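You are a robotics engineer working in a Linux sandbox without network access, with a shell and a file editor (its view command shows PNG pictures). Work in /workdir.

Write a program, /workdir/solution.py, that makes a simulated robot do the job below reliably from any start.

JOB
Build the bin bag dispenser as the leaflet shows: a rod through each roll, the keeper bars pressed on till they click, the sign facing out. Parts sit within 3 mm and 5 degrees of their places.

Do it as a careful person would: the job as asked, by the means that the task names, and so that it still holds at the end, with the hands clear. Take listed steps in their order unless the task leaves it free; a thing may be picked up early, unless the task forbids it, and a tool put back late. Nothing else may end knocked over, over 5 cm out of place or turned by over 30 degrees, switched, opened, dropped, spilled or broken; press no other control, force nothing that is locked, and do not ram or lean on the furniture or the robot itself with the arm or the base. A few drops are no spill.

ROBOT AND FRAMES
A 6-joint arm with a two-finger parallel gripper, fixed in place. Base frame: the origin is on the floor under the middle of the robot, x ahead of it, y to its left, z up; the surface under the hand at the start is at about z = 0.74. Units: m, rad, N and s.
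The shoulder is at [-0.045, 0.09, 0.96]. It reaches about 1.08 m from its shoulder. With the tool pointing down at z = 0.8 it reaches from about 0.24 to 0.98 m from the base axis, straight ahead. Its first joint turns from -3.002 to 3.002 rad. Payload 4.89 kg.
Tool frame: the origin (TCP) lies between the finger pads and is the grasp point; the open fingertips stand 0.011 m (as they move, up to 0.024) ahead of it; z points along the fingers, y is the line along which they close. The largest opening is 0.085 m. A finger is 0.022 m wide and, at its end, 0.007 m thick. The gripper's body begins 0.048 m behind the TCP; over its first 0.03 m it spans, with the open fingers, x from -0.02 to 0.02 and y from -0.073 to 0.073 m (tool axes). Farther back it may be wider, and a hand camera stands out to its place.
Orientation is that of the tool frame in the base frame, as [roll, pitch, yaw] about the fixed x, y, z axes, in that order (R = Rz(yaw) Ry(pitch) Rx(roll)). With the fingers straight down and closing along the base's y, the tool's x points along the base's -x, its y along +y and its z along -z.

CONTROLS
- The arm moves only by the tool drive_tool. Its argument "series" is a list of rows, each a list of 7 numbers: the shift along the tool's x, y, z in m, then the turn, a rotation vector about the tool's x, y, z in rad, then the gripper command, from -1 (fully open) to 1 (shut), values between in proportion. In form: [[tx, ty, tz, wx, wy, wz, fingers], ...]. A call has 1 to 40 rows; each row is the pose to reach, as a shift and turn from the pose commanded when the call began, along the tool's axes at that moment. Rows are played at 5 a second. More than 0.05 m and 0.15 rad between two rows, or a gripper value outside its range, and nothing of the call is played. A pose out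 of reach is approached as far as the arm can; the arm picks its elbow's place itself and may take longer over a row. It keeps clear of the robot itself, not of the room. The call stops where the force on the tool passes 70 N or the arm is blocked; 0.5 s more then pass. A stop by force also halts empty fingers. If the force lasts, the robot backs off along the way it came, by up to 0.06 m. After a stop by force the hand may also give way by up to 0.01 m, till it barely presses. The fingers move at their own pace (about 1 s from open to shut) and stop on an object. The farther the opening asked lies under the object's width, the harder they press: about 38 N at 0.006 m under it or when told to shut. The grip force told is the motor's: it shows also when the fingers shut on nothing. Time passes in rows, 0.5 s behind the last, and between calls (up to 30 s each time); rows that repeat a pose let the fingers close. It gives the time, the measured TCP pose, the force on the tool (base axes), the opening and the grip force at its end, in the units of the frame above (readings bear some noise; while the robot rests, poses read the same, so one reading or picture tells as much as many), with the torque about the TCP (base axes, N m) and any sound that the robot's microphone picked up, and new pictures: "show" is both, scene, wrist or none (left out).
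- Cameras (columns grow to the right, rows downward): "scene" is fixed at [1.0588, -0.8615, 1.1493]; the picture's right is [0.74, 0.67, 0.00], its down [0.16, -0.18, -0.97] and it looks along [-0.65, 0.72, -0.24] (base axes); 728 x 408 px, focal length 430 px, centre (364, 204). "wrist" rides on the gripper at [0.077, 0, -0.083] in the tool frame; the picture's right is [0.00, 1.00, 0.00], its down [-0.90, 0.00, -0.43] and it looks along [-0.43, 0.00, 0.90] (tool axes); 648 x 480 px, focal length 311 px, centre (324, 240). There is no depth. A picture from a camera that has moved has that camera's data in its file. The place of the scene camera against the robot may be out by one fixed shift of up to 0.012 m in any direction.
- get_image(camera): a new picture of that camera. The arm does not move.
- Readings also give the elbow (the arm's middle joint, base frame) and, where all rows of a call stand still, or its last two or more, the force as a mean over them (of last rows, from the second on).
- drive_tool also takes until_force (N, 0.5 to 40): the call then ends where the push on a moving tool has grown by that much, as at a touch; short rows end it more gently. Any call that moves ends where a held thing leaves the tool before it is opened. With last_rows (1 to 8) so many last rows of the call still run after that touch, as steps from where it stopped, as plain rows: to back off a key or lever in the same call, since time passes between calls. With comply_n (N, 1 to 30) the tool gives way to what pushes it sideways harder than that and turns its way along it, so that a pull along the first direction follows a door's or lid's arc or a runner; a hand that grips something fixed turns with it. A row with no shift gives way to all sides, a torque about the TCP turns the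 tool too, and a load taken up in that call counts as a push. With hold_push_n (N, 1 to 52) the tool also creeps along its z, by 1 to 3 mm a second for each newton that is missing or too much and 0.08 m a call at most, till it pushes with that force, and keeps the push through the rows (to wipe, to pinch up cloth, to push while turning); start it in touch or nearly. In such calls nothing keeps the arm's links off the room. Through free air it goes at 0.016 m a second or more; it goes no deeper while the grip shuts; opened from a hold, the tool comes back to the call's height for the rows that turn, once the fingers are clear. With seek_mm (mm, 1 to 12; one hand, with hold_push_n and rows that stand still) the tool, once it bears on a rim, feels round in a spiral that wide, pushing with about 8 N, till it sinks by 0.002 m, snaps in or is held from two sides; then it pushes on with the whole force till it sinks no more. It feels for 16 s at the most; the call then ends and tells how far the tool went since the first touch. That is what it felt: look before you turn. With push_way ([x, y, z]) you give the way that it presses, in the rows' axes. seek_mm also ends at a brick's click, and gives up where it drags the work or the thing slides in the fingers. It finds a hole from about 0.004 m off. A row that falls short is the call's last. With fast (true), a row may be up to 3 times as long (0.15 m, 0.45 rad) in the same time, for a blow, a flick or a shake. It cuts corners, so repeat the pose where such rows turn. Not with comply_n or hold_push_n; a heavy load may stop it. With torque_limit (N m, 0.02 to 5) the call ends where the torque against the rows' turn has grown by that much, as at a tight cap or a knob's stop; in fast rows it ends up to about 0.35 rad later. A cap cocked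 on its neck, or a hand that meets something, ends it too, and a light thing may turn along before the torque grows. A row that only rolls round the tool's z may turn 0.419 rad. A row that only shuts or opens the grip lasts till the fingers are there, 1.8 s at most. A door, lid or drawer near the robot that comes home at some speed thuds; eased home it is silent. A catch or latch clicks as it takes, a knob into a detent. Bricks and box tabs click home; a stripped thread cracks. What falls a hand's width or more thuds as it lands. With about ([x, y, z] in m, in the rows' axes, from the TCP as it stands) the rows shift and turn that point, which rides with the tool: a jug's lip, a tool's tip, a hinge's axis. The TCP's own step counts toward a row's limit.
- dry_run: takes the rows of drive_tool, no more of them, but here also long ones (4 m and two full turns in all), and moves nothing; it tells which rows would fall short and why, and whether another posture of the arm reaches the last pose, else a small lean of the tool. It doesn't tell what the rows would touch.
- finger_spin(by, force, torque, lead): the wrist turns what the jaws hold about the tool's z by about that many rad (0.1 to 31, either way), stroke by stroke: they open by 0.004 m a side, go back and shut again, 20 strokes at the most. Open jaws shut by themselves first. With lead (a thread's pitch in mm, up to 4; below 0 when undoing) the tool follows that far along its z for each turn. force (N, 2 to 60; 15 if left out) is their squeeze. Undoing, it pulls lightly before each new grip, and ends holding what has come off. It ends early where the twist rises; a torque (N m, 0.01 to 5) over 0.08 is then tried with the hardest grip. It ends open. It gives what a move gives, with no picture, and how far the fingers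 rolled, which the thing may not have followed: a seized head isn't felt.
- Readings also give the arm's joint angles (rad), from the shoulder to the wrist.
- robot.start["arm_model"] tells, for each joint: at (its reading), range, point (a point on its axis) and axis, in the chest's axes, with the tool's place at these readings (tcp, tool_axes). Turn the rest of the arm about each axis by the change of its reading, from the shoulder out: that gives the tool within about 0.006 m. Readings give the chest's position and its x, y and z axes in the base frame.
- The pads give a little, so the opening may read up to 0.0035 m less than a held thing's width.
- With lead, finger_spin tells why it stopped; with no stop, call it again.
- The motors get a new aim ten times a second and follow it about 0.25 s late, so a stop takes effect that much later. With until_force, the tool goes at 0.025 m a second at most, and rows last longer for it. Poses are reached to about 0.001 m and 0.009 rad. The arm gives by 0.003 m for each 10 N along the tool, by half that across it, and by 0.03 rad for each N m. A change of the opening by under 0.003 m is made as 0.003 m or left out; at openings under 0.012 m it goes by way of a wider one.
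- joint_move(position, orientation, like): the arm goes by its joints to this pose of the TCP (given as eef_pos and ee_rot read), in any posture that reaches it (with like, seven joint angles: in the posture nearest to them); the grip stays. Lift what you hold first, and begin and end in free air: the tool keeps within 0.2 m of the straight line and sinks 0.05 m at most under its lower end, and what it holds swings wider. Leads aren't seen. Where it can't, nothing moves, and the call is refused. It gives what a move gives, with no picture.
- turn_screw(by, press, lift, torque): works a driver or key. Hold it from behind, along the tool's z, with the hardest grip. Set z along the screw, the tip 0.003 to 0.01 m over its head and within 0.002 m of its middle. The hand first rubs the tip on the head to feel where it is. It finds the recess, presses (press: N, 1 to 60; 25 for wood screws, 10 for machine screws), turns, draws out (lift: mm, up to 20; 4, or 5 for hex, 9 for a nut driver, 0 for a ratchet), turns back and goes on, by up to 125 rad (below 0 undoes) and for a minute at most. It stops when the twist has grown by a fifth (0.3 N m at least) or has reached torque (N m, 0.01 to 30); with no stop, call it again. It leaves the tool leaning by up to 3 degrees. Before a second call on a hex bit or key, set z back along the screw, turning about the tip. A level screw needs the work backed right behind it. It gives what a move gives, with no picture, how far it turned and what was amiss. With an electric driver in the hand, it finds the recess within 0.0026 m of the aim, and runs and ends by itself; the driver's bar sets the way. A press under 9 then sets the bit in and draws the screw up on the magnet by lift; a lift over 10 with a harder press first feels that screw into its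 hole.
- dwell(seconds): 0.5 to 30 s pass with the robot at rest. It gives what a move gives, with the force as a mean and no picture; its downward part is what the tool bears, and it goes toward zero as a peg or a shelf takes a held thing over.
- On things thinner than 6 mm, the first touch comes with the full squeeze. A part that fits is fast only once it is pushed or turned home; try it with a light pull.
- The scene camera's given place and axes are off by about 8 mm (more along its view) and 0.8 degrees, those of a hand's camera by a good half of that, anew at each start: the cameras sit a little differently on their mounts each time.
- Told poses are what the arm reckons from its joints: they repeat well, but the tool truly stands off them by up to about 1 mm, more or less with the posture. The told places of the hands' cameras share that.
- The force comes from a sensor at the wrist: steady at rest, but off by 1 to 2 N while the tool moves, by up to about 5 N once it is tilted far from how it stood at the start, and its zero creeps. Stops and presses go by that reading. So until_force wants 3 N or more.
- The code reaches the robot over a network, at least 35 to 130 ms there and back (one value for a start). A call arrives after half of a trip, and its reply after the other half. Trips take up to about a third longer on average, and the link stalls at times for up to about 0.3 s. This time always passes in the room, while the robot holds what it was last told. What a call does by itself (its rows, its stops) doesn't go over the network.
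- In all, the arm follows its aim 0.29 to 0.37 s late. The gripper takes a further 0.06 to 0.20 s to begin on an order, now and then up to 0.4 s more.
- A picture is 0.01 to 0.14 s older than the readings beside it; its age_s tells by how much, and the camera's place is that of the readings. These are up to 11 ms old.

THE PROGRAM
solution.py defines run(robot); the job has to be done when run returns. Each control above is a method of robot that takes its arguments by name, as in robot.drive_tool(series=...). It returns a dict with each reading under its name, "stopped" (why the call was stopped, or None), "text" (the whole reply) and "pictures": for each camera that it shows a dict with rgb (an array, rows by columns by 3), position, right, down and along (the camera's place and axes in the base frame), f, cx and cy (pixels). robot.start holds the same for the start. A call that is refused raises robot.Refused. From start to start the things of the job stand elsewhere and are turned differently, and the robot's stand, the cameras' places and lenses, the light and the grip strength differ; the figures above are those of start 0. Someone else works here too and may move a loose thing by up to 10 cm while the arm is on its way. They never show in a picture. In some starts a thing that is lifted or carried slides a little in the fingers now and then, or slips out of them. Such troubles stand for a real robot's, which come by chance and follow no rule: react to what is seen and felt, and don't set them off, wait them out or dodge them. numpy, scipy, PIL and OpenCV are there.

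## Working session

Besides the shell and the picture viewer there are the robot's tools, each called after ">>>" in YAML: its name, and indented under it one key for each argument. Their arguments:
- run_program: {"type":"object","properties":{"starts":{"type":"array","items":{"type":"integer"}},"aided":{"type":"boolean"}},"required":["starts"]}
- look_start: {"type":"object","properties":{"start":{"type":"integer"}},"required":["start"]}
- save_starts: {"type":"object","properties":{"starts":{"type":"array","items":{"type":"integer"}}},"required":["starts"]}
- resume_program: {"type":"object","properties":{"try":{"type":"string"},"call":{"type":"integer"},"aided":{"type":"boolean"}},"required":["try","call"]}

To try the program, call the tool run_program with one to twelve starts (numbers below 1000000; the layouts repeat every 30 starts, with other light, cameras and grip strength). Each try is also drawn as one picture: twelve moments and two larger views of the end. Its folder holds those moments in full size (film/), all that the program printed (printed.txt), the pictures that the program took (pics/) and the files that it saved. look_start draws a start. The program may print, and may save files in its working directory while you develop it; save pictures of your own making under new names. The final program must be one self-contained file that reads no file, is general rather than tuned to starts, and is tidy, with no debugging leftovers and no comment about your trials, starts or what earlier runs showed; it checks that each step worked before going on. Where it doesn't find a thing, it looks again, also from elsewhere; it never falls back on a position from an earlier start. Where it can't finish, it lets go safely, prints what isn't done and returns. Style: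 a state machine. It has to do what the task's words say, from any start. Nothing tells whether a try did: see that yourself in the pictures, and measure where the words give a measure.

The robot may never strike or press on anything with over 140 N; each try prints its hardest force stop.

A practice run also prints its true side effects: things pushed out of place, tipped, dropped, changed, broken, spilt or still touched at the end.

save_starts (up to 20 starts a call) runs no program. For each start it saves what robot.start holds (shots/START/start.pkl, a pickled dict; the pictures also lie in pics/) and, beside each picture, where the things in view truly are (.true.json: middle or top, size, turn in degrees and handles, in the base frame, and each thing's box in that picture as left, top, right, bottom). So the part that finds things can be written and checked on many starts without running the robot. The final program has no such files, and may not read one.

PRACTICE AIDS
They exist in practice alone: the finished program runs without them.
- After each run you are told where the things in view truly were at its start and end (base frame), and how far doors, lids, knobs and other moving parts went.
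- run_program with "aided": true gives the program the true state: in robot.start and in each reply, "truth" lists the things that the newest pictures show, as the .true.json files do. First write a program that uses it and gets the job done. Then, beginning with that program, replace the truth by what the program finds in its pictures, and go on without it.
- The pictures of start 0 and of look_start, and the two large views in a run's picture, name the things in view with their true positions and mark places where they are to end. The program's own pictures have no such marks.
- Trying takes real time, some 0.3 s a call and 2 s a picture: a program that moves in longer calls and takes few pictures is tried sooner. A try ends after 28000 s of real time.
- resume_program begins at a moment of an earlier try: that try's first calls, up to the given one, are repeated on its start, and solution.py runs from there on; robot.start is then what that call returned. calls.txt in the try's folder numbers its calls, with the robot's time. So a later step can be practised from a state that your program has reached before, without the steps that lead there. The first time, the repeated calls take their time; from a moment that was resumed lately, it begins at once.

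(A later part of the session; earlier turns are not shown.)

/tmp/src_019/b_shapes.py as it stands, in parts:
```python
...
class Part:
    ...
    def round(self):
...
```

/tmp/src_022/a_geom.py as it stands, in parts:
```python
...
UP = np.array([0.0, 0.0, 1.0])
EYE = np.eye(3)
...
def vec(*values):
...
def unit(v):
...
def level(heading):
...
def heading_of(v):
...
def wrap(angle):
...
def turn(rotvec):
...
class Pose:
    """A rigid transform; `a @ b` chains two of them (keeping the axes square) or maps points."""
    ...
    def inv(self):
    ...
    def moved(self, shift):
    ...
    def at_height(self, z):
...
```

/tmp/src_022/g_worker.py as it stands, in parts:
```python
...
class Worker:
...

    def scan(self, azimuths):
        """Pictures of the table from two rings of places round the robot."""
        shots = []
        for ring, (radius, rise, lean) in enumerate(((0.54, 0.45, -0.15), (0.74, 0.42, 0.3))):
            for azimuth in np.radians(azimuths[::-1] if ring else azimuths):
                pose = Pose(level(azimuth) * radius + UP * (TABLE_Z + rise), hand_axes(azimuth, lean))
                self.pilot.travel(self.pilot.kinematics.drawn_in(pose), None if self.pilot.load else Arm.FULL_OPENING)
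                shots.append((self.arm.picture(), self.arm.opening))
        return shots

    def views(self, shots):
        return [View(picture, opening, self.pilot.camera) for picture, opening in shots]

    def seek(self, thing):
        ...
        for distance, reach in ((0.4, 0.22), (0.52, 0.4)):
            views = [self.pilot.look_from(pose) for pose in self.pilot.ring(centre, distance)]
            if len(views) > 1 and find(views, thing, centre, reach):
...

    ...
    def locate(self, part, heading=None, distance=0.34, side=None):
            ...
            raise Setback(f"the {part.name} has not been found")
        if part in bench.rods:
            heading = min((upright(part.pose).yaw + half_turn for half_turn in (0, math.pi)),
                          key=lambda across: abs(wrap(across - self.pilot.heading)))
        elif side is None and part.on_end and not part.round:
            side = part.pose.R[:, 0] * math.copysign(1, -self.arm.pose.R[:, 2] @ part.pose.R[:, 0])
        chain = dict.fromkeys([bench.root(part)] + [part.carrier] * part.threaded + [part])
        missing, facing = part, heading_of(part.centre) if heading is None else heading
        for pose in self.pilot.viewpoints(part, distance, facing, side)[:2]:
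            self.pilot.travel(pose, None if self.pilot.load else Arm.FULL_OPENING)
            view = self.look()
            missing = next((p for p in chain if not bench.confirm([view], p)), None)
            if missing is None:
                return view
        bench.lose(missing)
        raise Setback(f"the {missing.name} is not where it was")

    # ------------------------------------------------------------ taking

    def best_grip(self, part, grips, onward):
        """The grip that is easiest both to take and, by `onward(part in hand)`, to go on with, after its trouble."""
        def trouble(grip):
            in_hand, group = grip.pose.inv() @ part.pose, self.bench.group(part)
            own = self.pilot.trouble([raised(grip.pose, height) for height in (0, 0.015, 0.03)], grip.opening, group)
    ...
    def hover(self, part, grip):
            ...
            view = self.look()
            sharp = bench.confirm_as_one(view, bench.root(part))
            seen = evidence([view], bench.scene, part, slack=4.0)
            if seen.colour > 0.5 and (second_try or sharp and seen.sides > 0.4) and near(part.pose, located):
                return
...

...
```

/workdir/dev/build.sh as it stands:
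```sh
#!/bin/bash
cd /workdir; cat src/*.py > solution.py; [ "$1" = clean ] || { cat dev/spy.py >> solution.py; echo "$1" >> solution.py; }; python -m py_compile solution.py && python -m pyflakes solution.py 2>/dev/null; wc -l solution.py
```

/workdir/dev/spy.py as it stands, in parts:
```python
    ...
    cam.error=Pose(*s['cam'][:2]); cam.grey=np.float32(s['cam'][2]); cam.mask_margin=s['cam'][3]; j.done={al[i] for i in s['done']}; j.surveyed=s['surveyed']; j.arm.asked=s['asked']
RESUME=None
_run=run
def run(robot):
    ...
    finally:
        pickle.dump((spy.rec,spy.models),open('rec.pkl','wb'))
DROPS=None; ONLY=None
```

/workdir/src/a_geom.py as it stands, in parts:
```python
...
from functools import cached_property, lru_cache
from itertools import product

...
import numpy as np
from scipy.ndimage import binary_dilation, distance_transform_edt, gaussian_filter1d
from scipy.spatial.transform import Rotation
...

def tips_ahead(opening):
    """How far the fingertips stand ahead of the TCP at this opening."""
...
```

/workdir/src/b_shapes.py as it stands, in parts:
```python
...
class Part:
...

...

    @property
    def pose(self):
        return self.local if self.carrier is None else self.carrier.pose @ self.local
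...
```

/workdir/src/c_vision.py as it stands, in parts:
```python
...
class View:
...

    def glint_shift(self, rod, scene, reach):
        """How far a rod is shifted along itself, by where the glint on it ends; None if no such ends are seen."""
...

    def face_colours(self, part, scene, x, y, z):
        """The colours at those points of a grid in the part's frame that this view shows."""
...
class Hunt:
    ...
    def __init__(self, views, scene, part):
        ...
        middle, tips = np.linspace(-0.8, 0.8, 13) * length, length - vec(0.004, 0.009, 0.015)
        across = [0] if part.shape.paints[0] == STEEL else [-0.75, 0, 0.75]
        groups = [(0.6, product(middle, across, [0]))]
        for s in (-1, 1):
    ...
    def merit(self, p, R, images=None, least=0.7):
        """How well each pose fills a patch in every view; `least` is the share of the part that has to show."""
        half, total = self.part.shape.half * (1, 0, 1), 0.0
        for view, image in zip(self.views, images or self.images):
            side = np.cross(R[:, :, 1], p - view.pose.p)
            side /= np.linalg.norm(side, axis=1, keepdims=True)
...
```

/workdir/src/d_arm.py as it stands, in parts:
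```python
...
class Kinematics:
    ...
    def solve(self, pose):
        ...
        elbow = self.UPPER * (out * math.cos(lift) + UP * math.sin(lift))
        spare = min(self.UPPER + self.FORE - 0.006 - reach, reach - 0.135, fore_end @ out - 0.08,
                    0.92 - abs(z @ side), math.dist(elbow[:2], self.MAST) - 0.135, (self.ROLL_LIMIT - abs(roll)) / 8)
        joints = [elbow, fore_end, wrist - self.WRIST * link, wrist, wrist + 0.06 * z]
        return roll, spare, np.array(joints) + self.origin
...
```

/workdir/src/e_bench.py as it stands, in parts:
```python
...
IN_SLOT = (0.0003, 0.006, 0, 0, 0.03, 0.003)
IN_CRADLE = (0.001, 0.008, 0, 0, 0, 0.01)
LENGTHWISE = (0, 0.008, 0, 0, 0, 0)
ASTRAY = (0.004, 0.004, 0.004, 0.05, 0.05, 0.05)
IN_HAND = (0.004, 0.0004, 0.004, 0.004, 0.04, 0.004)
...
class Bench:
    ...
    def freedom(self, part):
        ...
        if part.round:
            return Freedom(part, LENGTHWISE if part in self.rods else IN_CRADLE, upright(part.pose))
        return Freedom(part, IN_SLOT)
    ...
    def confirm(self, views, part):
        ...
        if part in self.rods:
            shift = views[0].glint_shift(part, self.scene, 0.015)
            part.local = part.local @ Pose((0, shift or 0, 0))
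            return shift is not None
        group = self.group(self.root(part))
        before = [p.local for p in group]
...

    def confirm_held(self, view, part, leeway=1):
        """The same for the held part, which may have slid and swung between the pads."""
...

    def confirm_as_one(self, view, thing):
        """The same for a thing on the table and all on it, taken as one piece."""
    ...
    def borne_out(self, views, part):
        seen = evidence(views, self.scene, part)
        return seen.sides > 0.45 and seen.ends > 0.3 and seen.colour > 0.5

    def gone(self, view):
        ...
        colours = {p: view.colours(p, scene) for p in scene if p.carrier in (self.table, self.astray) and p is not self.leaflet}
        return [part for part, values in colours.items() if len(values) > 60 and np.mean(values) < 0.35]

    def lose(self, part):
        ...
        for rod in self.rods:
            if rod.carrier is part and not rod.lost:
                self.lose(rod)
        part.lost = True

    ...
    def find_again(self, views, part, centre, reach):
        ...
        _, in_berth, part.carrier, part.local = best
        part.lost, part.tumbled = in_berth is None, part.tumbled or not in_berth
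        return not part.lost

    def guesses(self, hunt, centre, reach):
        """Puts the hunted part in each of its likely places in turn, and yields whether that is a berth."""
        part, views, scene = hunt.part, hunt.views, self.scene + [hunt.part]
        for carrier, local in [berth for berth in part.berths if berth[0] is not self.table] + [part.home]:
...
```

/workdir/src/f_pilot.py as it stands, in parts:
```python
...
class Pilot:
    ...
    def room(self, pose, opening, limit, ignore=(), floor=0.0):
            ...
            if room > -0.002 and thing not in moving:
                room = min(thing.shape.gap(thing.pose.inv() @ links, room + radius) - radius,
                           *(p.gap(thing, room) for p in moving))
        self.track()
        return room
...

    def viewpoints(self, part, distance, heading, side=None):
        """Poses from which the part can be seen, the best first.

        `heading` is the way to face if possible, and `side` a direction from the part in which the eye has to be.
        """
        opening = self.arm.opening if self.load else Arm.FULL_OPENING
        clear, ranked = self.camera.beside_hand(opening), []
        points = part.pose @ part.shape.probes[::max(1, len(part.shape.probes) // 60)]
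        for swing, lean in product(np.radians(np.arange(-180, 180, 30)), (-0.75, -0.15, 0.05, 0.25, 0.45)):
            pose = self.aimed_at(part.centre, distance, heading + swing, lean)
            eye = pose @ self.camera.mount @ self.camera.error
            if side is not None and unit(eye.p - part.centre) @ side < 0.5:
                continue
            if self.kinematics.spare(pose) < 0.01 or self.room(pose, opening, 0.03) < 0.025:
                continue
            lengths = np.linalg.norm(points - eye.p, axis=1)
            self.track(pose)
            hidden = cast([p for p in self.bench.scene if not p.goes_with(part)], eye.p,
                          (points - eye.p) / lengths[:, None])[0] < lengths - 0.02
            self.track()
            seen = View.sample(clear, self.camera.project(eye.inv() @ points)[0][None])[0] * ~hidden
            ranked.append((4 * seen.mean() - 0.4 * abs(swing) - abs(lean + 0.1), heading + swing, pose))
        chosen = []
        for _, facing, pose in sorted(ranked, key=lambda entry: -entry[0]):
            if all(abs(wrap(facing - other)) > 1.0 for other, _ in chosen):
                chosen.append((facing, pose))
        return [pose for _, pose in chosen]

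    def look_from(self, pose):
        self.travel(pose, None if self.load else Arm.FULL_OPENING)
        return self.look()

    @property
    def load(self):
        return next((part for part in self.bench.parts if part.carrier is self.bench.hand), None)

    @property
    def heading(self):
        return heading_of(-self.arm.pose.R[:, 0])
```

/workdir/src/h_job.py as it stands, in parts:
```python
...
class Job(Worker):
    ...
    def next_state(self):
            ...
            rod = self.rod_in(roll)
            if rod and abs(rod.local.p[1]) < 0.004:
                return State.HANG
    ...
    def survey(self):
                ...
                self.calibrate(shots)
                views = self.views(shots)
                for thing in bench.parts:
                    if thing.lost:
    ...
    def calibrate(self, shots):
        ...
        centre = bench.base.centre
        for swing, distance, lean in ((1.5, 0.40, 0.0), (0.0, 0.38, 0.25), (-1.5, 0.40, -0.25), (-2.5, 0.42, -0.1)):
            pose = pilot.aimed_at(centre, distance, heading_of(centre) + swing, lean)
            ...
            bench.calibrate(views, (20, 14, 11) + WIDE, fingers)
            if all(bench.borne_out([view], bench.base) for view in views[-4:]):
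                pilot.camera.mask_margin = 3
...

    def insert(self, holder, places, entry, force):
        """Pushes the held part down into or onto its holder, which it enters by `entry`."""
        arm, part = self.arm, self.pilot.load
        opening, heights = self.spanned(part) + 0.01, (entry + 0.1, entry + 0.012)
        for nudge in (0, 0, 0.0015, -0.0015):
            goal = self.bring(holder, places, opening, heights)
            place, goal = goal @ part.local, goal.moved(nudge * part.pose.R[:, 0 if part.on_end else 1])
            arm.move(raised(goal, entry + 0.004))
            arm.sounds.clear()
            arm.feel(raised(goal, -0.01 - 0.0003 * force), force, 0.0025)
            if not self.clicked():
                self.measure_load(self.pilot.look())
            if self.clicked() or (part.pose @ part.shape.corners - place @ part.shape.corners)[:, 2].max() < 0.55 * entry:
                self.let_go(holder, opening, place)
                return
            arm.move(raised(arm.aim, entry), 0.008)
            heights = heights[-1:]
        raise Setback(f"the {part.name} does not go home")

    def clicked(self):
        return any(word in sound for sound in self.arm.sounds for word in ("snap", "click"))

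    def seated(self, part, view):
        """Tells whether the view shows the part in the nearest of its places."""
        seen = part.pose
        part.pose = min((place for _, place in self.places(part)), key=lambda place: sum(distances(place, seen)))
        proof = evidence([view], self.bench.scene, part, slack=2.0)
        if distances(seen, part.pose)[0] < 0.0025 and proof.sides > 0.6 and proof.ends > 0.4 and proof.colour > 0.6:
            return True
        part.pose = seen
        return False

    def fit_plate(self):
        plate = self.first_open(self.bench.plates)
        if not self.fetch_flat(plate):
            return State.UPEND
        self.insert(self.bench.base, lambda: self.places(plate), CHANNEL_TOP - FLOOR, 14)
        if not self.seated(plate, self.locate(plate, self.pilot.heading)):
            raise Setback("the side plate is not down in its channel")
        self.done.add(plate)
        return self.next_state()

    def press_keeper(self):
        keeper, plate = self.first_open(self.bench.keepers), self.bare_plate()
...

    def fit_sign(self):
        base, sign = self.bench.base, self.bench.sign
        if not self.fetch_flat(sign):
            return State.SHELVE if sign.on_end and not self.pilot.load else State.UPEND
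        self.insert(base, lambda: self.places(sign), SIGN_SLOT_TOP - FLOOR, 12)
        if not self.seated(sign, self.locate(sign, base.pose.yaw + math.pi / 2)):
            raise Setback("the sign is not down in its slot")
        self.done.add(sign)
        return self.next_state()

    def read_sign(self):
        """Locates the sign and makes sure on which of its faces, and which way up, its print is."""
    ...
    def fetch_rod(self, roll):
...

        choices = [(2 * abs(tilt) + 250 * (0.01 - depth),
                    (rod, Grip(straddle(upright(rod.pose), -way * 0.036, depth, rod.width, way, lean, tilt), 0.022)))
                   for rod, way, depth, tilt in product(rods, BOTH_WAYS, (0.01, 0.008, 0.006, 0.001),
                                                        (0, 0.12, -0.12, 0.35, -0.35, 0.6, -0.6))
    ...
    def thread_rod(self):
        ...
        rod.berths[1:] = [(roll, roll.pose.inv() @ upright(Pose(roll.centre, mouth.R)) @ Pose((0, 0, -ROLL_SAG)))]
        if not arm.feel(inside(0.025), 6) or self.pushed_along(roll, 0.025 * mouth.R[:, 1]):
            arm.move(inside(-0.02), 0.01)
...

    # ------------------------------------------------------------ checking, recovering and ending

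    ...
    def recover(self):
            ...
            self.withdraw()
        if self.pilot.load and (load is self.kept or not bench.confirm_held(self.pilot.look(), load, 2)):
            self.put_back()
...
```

```bash
cd /workdir; python - <<'E'
exec(open('dev/ed.py').read())
sub('a',"from itertools import product","from itertools import islice, product")
sub('a',"def tips_ahead(opening):","FINGER_HALF = 0.011      # half the width of a finger\n\n\ndef tips_ahead(opening):")
# --- robot body
sub('d','''        spare = min(self.UPPER + self.FORE - 0.006 - reach, reach - 0.135, fore_end @ out - 0.08,
                    0.92 - abs(z @ side), math.dist(elbow[:2], self.MAST) - 0.135, (self.ROLL_LIMIT - abs(roll)) / 8)
''','''        camera = pose.p + 0.08 * pose.R[:, 0] - 0.1 * z
        spare = min(self.UPPER + self.FORE - 0.006 - reach, reach - 0.17, fore_end @ out - 0.08,
                    0.85 - abs(z @ side), (self.ROLL_LIMIT - abs(roll)) / 8,
                    *(math.dist(point[:2], self.MAST) - 0.13 for point in (elbow, elbow + self.SIDE * side)),
                    *(math.dist(point[:2], self.origin[:2]) - 0.23 for point in (pose.p, camera)))
''')
# --- pilot
sub('f','''                room = min(thing.shape.gap(thing.pose.inv() @ links, room + radius) - radius,
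                           *(p.gap(thing, room) for p in moving))
''','''                give = ROLL_SAG if thing.round and thing.carrier is self.bench.base else 0.0     # a hung roll swings
                room = min(room, thing.shape.gap(thing.pose.inv() @ links, room + radius) - radius,
                           *(p.gap(thing, room) + give for p in moving))
''')
cut('f',"    def viewpoints(self","    @property\n    def load",'''    def viewpoints(self, part, distance, heading, side=None):
        """Poses from which the part can be seen, the best first.

        `heading` is the way to face if possible, and `side` a direction from the part in which the eye should be.
        """
        opening = self.arm.opening if self.load else Arm.FULL_OPENING
        clear, ranked = self.camera.beside_hand(opening), []
        points = part.pose @ part.shape.probes[::max(1, len(part.shape.probes) // 60)]
        slants = [(1, lean) for lean in (-0.75, -0.15, 0.05, 0.25, 0.45)]
        if side is not None:
            slants += product((1, 0.75), (-1.0, -0.55, 0.7))
        for swing, (share, lean) in product(np.radians(np.arange(-180, 180, 30)), slants):
            pose = self.aimed_at(part.centre, share * distance, heading + swing, lean)
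            eye = pose @ self.camera.mount @ self.camera.error
            if self.kinematics.spare(pose) < 0.01 or self.room(pose, opening, 0.03) < 0.025:
                continue
            lengths = np.linalg.norm(points - eye.p, axis=1)
            self.track(pose)
            hidden = cast([p for p in self.bench.scene if not p.goes_with(part)], eye.p,
                          (points - eye.p) / lengths[:, None])[0] < lengths - 0.02
            self.track()
            seen = View.sample(clear, self.camera.project(eye.inv() @ points)[0][None])[0] * ~hidden
            merit = 4 * seen.mean() - 0.4 * abs(swing) - abs(lean + 0.1) + share
            if side is not None:
                merit += 10 * min(0.5, unit(eye.p - part.centre) @ side)
            ranked.append((merit, heading + swing, pose))
        chosen = []
        for _, facing, pose in sorted(ranked, key=lambda entry: -entry[0]):
            if all(abs(wrap(facing - other)) > 1.0 for other, _ in chosen):
                chosen.append((facing, pose))
        return [pose for _, pose in chosen]

    def tour(self, poses):
        """Goes to each of the poses to which there is a way, an empty hand wide open, and yields there."""
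        for pose in poses:
            if self.route(pose, self.arm.opening if self.load else Arm.FULL_OPENING) is not None:
                self.travel(pose, None if self.load else Arm.FULL_OPENING)
                yield pose

''')
# --- worker
cut('g',"    def scan(self","    def views(self",'''    def scan(self, azimuths):
        """Pictures of the table from two rings of places round the robot."""
        poses = [Pose(level(azimuth) * radius + UP * (TABLE_Z + rise), hand_axes(azimuth, lean))
                 for way, radius, rise, lean in ((1, 0.54, 0.45, -0.15), (-1, 0.74, 0.42, 0.3))
                 for azimuth in np.radians(azimuths[::way])]
        return self.shots_from(poses)

    def shots_from(self, poses):
        return [(self.arm.picture(), self.arm.opening) for _ in self.pilot.tour(map(self.pilot.kinematics.drawn_in, poses))]

''')
sub('g',"[self.pilot.look_from(pose) for pose in self.pilot.ring(centre, distance)]","[self.pilot.look() for _ in self.pilot.tour(self.pilot.ring(centre, distance))]")
cut('g',"        if part in bench.rods:\n            heading","    # ------------------------------------------------------------ taking",'''        if side is None and part.on_end and not part.round:
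            side = self.near_face(part)
        chain = dict.fromkeys([bench.root(part), part])
        missing, facing = None, heading_of(part.centre) if heading is None else heading
        for _ in islice(self.pilot.tour(self.pilot.viewpoints(part, distance, facing, side)), 2):
            view = self.look()
            missing = next((p for p in chain if not bench.confirm([view], p)), None)
            if missing is None:
                return view
        if missing is None:
            raise Setback(f"there is no way to look at the {part.name}")
        bench.lose(missing)
        raise Setback(f"the {missing.name} is not where it was")

    def near_face(self, part):
        """The normal of the face that a flat part turns to the robot."""
        return part.pose.R[:, 0] * math.copysign(1, (vec(0.3, 0.3, 1.0) - part.centre) @ part.pose.R[:, 0])

''')
sub('g','''            sharp = bench.confirm_as_one(view, bench.root(part))
            seen = evidence([view], bench.scene, part, slack=4.0)
''','''            root = bench.root(part)
            sharp = bench.confirm([view], root) if root in bench.rods else bench.confirm_as_one(view, root)
            seen = evidence([view], bench.scene, part, slack=4.0)
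''')
# --- bench
sub('e',"LENGTHWISE = (0, 0.008, 0, 0, 0, 0)\n","IN_REST = (0, 0.008, 0, 0, 0, 0)\nCROSSWISE = (0.002, 0, 0.002, 0.02, 0, 0.02)\n")
sub('e',"LENGTHWISE if part in self.rods","IN_REST if part in self.rods")
sub('e','''            shift = views[0].glint_shift(part, self.scene, 0.015)
            part.local = part.local @ Pose((0, shift or 0, 0))
            return shift is not None
''','''            fit(views, self.scene, [Freedom(part, CROSSWISE)])
            return max(evidence(views, self.scene, part).sides, Hunt(views, self.scene, part).merit_of([part.pose])[0]) > 0.35
''')
cut('e',"    def confirm_held(self","    def confirm_as_one",'''    def confirm_held(self, view, part):
        """The same for the held part, which may have slid and swung between the pads."""
        def refined():
            self.refine([view], part, FINE)
            seen = evidence([view], self.scene, part)
            return (seen.sides + seen.ends if seen.ends > 0.3 and seen.colour > 0.5 else 0.0), part.local

        before = part.local
        merit, local = refined()
        shifts = np.array(list(product(np.arange(-12, 12.1, 0.5), (-0.4, 0, 0.4), np.arange(-6, 12.1)))) / 1000
        for enough, swing in ((1.7, 0), (1.4, 0.25), (1.4, -0.25)):
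            if merit < enough:
                part.local = Pose(R=turn((0, swing, 0)), p=(0, 0, 0.015)) @ before.moved(-0.015 * UP)
                for scale in (1, 0.25):
                    align(view, self.scene, part, self.hand.pose, shifts * scale,
                          np.outer(np.arange(-12, 13) * 0.015 * scale, EYE[1]))
                merit, local = max((merit, local), refined(), key=lambda result: result[0] * (1 + 0.1 * (result[1] is local)))
        part.local = local if merit else before
        return merit > 0

''')
sub('e','''        seen = evidence(views, self.scene, part)
        return seen.sides > 0.45 and seen.ends > 0.3 and seen.colour > 0.5
''','''        """Tells whether the views bear out the part, by itself or, as they may hide it, with the things on it."""
        def sound(*parts):
            seen = evidence(views, self.scene, *parts)
            return seen.sides > 0.45 and seen.ends > 0.3 and seen.colour > 0.5

        return sound(part) or sound(*(p for p in self.group(part) if not p.threaded))
''')
sub('e',"np.mean(values) < 0.35]","np.mean(values) < 0.2]")
sub('e','''            if rod.carrier is part and not rod.lost:
                self.lose(rod)
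''','''            rod.tumbled |= rod.carrier is part
''')
sub('e','''        part.lost, part.tumbled = in_berth is None, part.tumbled or not in_berth
''','''        part.lost, part.tumbled = in_berth is None, part.tumbled or not in_berth
        for rod in self.group(part)[1:] if part in self.rolls and in_berth is False else ():
            self.lose(rod)
            self.find_again(views, rod, centre, reach)
            rod.lost = False        # a rod that shows nowhere else is still in its roll
''')
sub('c','''        half, total = self.part.shape.half * (1, 0, 1), 0.0
''','''        half, total = self.part.shape.half * (1, 0, 1), 0.0
        p = p + self.lift
''')
sub('c','''        across = [0] if part.shape.paints[0] == STEEL else [-0.75, 0, 0.75]
''','''        steel = part.shape.paints[0] == STEEL        # it shows only by the glint along its top
        across, self.lift = ([0], 0.75 * ROD_R * UP) if steel else ([-0.75, 0, 0.75], 0.0)
''')
cut('c',"    def glint_shift(self","    def face_colours","")
sub('a',"from scipy.ndimage import binary_dilation, distance_transform_edt, gaussian_filter1d","from scipy.ndimage import distance_transform_edt")
# --- job
sub('h',"if rod and abs(rod.local.p[1]) < 0.004:","if rod and abs(rod.local.p[1]) < 0.0012 and not rod.tumbled:")
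cut('h',"        for swing, distance, lean in ((1.5, 0.40","        views = self.views(shots)\n        for fingers",'''        poses = [pilot.aimed_at(centre, distance, heading_of(centre) + swing, lean)
                 for swing, distance, lean in ((1.5, 0.40, 0.0), (0.0, 0.38, 0.25), (-1.5, 0.40, -0.25), (-2.5, 0.42, -0.1))]
        shots += self.shots_from([pose.at_height(max(pose.p[2], TABLE_Z + 0.3)) for pose in poses])
''')
sub('h',"if all(bench.borne_out([view], bench.base) for view in views[-4:]):","if sum(bench.borne_out([view], bench.base) for view in views[-4:]) >= 3:")
cut('h',"    def insert(self","    def clicked",'''    def insert(self, holder, places, entry, force):
        """Pushes the held part down into or onto its holder, which it enters by `entry`."""
        arm, part = self.arm, self.pilot.load
        opening, heights = self.spanned(part) + 0.01, (entry + 0.1, entry + 0.012)
        tight = part is self.bench.sign and holder is self.bench.base
        for nudge in (0, 0, 0.0015, -0.0015):
            goal = self.bring(holder, places, opening, heights)
            place, goal = goal @ part.local, goal.moved(nudge * part.pose.R[:, 0 if part.on_end or tight else 1])
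            if tight:
                goal = self.hook_in(goal, entry)
            else:
                arm.move(raised(goal, entry + 0.004))
            arm.sounds.clear()
            arm.feel(raised(goal, -0.01 - 0.0003 * force), force, 0.0025)
            if self.clicked() or self.is_down(place, entry):
                self.let_go(holder, opening, place)
                return
            arm.move(raised(arm.aim, entry), 0.008)
            heights = heights[-1:]
        raise Setback(f"the {part.name} does not go home")

    def hook_in(self, goal, entry):
        """Dips a corner of the held part into its slot and slides it to the slot's end, so that the other one fits.

        Returns the tool pose that then puts the part home.
        """
        arm, in_hand = self.arm, self.pilot.load.local
        place = goal @ in_hand

        def dipped(shift, height, dip=0.06):
            return place @ Pose((0, shift, height), turn((-dip, 0, 0))) @ in_hand.inv()

        arm.move(dipped(-0.003, entry + 0.009))
        if not arm.feel(dipped(-0.003, entry - 0.002), 5, 0.002):
            return goal
        arm.feel(dipped(0.0015, entry - 0.002), 3.5, 0.0005)
        shift = (place.inv() @ arm.aim @ in_hand).p[1]
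        arm.feel(dipped(shift, entry - 0.004, 0), 8, 0.001)
        return dipped(min(shift, 0.001), 0, 0)

    def is_down(self, place, entry):
        """Tells whether the held part has sunk to its place, both by the hand's height and as it is seen."""
        part = self.pilot.load
        view = self.pilot.look()
        middle = (part.centre - place @ part.shape.middle)[2]
        self.measure_load(view)
        return middle < 0.36 * entry and (part.pose @ part.shape.corners - place @ part.shape.corners)[:, 2].max() < 0.55 * entry

''')
cut('h',"    def seated(self","    def press_keeper",'''    def seated(self, part):
        """Looks at a flat part on the base from the side, and tells whether all of it is in the nearest of its places."""
        bench = self.bench
        face = -part.pose.R[:, 0] * (part.local.p[0] * part.local.R[0, 0] / CHANNEL_X or 1.0)
        view = self.locate(part, heading_of(-face), 0.3, face if part in bench.plates else self.near_face(part))
        fit([view], bench.scene, [Freedom(part, SUNK, Pose(part.centre, part.pose.R))], WIDE)
        corners = part.pose @ part.shape.corners
        off, place = min(((np.abs(corners - place @ part.shape.corners).max(), place) for _, place in self.places(part)),
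                         key=lambda entry: entry[0])
        if off < 0.0035 and bench.borne_out([view], part):
            part.pose = place
            self.done.add(part)
        return part in self.done

    def fit_plate(self):
        base, plate = self.bench.base, self.first_open(self.bench.plates)
        if plate.carrier is not base or not self.seated(plate):
            if not self.fetch_flat(plate):
                return State.UPEND
            self.insert(base, lambda: self.places(plate), CHANNEL_TOP - FLOOR, 14)
        return self.next_state()

''')
cut('h',"    def fit_sign(self","    def read_sign",'''    def fit_sign(self):
        base, sign = self.bench.base, self.bench.sign
        if sign.carrier is base and sign.tumbled:
            self.read_sign()
        if sign.carrier is not base or not self.seated(sign):
            if not self.fetch_flat(sign):
                return State.SHELVE if sign.on_end and not self.pilot.load else State.UPEND
            self.insert(base, lambda: self.places(sign), SIGN_SLOT_TOP - FLOOR, 12)
        return self.next_state()

''')
sub('h','''> 0.08:
                    return
''','''> 0.08:
                    sign.tumbled = False
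                    return
''')
sub('e',"IN_CRADLE =","SUNK = (0, 0.002, 0.004, 0.04, 0.02, 0)\nIN_CRADLE =")
sub('h',"choices = [(2 * abs(tilt) + 250 * (0.01 - depth),","choices = [(2 * abs(tilt) + 250 * (0.01 - depth) + 6 * (depth < 0.004),")
sub('h',"(0.01, 0.008, 0.006, 0.001),","(0.01, 0.008, 0.006, 0.004, 0.002),")
cut('h',"        if not arm.feel(inside(0.025), 6)","    # ------------------------------------------------------------ checking",'''        for depth in (0.025, 0.06):
            if not arm.feel(inside(depth), 6) or self.pushed_along(roll, depth * mouth.R[:, 1]):
                arm.move(inside(-0.02), 0.01)
                raise Setback("the rod missed the bore")
        goal = inside(0.135)
        arm.feel(goal, 8)
        rod.put_on(roll, upright(mouth).moved(arm.aim.p - goal.p) @ Pose((0, 0.135 - ROD_HALF, -ROLL_SAG)))
        rod.tumbled = False
        arm.grip(0.022)
        self.withdraw()
        return self.next_state()

    def pushed_along(self, roll, most):
        """Tells whether a new view shows the roll shifted by up to so much, rather than where it was."""
        def merit(share):
            roll.pose = before.moved(share * most)
            fit([view], self.bench.scene, [Freedom(roll, (0.001, 0.001, 0.001, 0, 0, 0))], FINE)
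            return sum(evidence([view], self.bench.scene, roll)) + 0.3 * (share == 0)

        view, before = self.pilot.look(), roll.pose
        share = max((0, 0.5, 0.75, 1), key=merit)
        roll.pose = before.moved(share * most)
        return share > 0

    def centre_rod(self):
        """Pushes the rod to the middle of its roll; from both ends if it is not known how far it sticks out."""
        roll = self.first_open(self.bench.rolls)
        rod = self.rod_in(roll)
        first = math.copysign(1, rod.local.p[1])
        for side in (first, -first)[:1 + rod.tumbled]:
            self.locate(roll)
            self.push_rod(roll, rod, side)
        rod.tumbled = False
        return self.next_state()

    def push_rod(self, roll, rod, side):
        """Pushes an end of the rod with the edge of the shut fingers, till it is where a centred rod would end."""
        arm, pilot = self.arm, self.pilot

        def centred():
            return upright(turned_round(roll.pose, side)) @ Pose((0, 0, -ROLL_SAG))

        def touching(offset, way, tilt):
            return straddle(centred(), ROD_HALF + FINGER_HALF + offset, 0.01, 0, way, 0, tilt)

        def trouble(stroke):
            start = touching(*stroke)
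            return pilot.trouble([start, raised(start, 0.04), touching(0, *stroke[1:])], 0, [rod])

        out, margins = max(side * rod.local.p[1], 0), (0.06, 0.04, 0.025, 0.012)[0 if rod.tumbled else 2:]
        _, stroke = cheapest([(2 * abs(tilt) + (way < 0) - 100 * margin, (out + margin, way, tilt))
                              for margin, way, tilt in product(margins, BOTH_WAYS, (0, 0.3, -0.3, 0.6, -0.6))], trouble)
        if stroke is None:
            raise Setback("there is no room to push the rod")
        pilot.travel(self.above(touching(*stroke), 0.04), 0.0)
        if not arm.feel(touching(*stroke), 4):
            rod.pose, rod.tumbled = centred() @ Pose((0, stroke[0], 0)), True
            raise Setback("the rod sticks out farther than was thought")
        for offset in (0.006, 0):
            free = arm.feel(touching(offset, *stroke[1:]), 8)
            seen = self.bench.confirm([self.look()], roll)
            rod.pose = centred() @ Pose((0, (centred().inv() @ arm.pose.p)[1] - ROD_HALF - FINGER_HALF, 0))
            if not (free and seen):
                raise Setback(f"the rod does not slide through the {roll.name}")
        arm.move(touching(0.008, *stroke[1:]), rest=0)
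        self.withdraw()

    def hang_roll(self):
        bench, arm, roll = self.bench, self.arm, self.first_open(self.bench.rolls)
        rod, notch = self.rod_in(roll), NOTCH_PITCH * (1 - bench.rolls.index(roll))

        def places():
            return [(0, turned_round(bench.base.pose @ flat(0, notch, ROD_Z, math.pi / 2), way)) for way in BOTH_WAYS]

        if not self.pilot.load:
            self.locate(roll)
            self.fetch_roll(roll, places, (0.062, 0.058), 0.009)
        roll.local, rod.pose = self.towards_hand(roll.local), rod.pose
        clear = FLOOR + PLATE_H + ROD_R + ROLL_SAG - ROD_Z
        goal = self.bring(bench.base, places, 0.058, (clear + 0.1, clear + 0.04))
        arm.move(raised(goal, clear + 0.005))
        if not arm.feel(raised(goal, 0.001), 5):
            raise Setback("the rod does not go into its notches")
        if arm.feel(raised(goal, -ROLL_SAG - 0.008), 4, 0.002):
            bench.lose(rod)
            raise Setback(f"there is no rod in the {roll.name}")
        place, offset = goal @ roll.local, rod.local.p[1]
        self.let_go(bench.base, 0.058, place.moved(-UP * ROLL_SAG))
        rod.pose = place @ Pose((0, offset, 0))
        self.locate(roll, place.yaw if abs(wrap(place.yaw - heading_of(place.p))) < 2 else place.yaw + math.pi)
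        if abs(roll.local.p[0]) < 0.0013:
            self.done.add(roll)
        return self.next_state()

''')
sub('h',"not bench.confirm_held(self.pilot.look(), load, 2))","not bench.confirm_held(self.pilot.look(), load))")
s=open('dev/spy.py').read()
import re
s=re.sub(r"    wrap_\(View,'glint_shift'.*\n","    wrap_(Job,'push_rod',lambda j,r,roll,rod,side: (spy.say(f'  pushrod#{spy.n}','at %.1f'%(rod.local.p[1]*1000),'side',side*round(rod.local.R[1,1]),spy.error(rod),spy.error(roll)),snap('rod')))\n",s)
s=re.sub(r"    wrap_\(Job,'seated'.*\n","    wrap_(Job,'seated',lambda j,r,p: (spy.say('  seated',r,(p.local.p*1000).round(1),spy.error(p)),snap('seated')))\n",s)
s=s.replace("        pickle.dump((spy.rec","        verdict(spy)\n        pickle.dump((spy.rec")
s=s.replace("RESUME=None\n",'''def verdict(spy):
    try:
        ts=spy.r.get_image(camera='scene')['truth']; b=next(t for t in ts if t['name']=='dispenser base'); F=flat(*b['centre'][:2],0,math.radians(b['yaw']))@Pose((0,0.01,0)); out=[]
        want={'side plate':[(x,0,.781) for x in(-.095,.095)],'keeper bar':[(x,0,.815) for x in(-.095,.095)],'rod':[(0,y,.796) for y in(-.072,0,.072)],'colour sign':[(0,-.124,.766)],'blue bag roll':[(0,.072,.792)],'green bag roll':[(0,0,.792)],'black bag roll':[(0,-.072,.792)]}
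        for t in ts:
            if t['name'] in want: e=min((F.inv()@np.array(t['centre'])-w for w in want[t['name']]),key=np.linalg.norm)*1000; out.append('%s %.1f'%(t['name'].split()[0],np.linalg.norm(e))+('(%.1f)'%e[0] if t['name'][-3:] in('rod','oll') else ''))
        spy.say('VERDICT',len(out),', '.join(out))
    except Exception as e: spy.say('VERDICT ?',e)
RESUME=None
''')
open('dev/spy.py','w').write(s)
E
dev/build.sh; python - <<'E'
exec(open('dev/rp.py').read())
a=Run('22_13')
for n0,n in ((215,218),(218,220),(229,232),(137,140)):
    j=a.job(n0); l=a.rec[n][2]; j.arm.read(dec(l)); v=j.pilot.look(); p=j.pilot.load; t=time.time(); r=j.bench.confirm_held(v,p)
    print(n,r,np.round(evidence([v],j.bench.scene,p),2),'slope %.1f'%math.degrees(math.asin(p.pose.R[2,1])),[ (t_['tilt'],((p.centre-t_['centre'])*1000).round(1)) for t_ in l['truth'] if t_['name']=='rod' and np.linalg.norm(p.centre-t_['centre'])<0.05],round(time.time()-t,1))
E
```

```text
2399 solution.pyTraceback (most recent call last):
  File "<stdin>", line 4, in <module>
  File "src/d_arm.py", line 115, in read
    self.pose = Pose(reading["eef_pos"], Rotation.from_euler("xyz", reading["ee_rot"]).as_matrix())
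                     ~~~~~~~^^^^^^^^^^^
KeyError: 'eef_pos'
```

```bash
cd /workdir; ls; wc -l src/*.py; cat dev/build.sh; ls runs | tail -5
```

```text
__pycache__
dev
pics
runs
shots
solution.py
src
start0
v
    97 src/a_geom.py
   296 src/b_shapes.py
   507 src/c_vision.py
   166 src/d_arm.py
   207 src/e_bench.py
   172 src/f_pilot.py
   231 src/g_worker.py
   615 src/h_job.py
  2291 total
#!/bin/bash
cd /workdir; cat src/*.py > solution.py; [ "$1" = clean ] || { cat dev/spy.py >> solution.py; echo "$1" >> solution.py; }; python -m py_compile solution.py && python -m pyflakes solution.py 2>/dev/null; wc -l solution.py
022_start16
022_start17
022_start8
022_start9
023_start12
```

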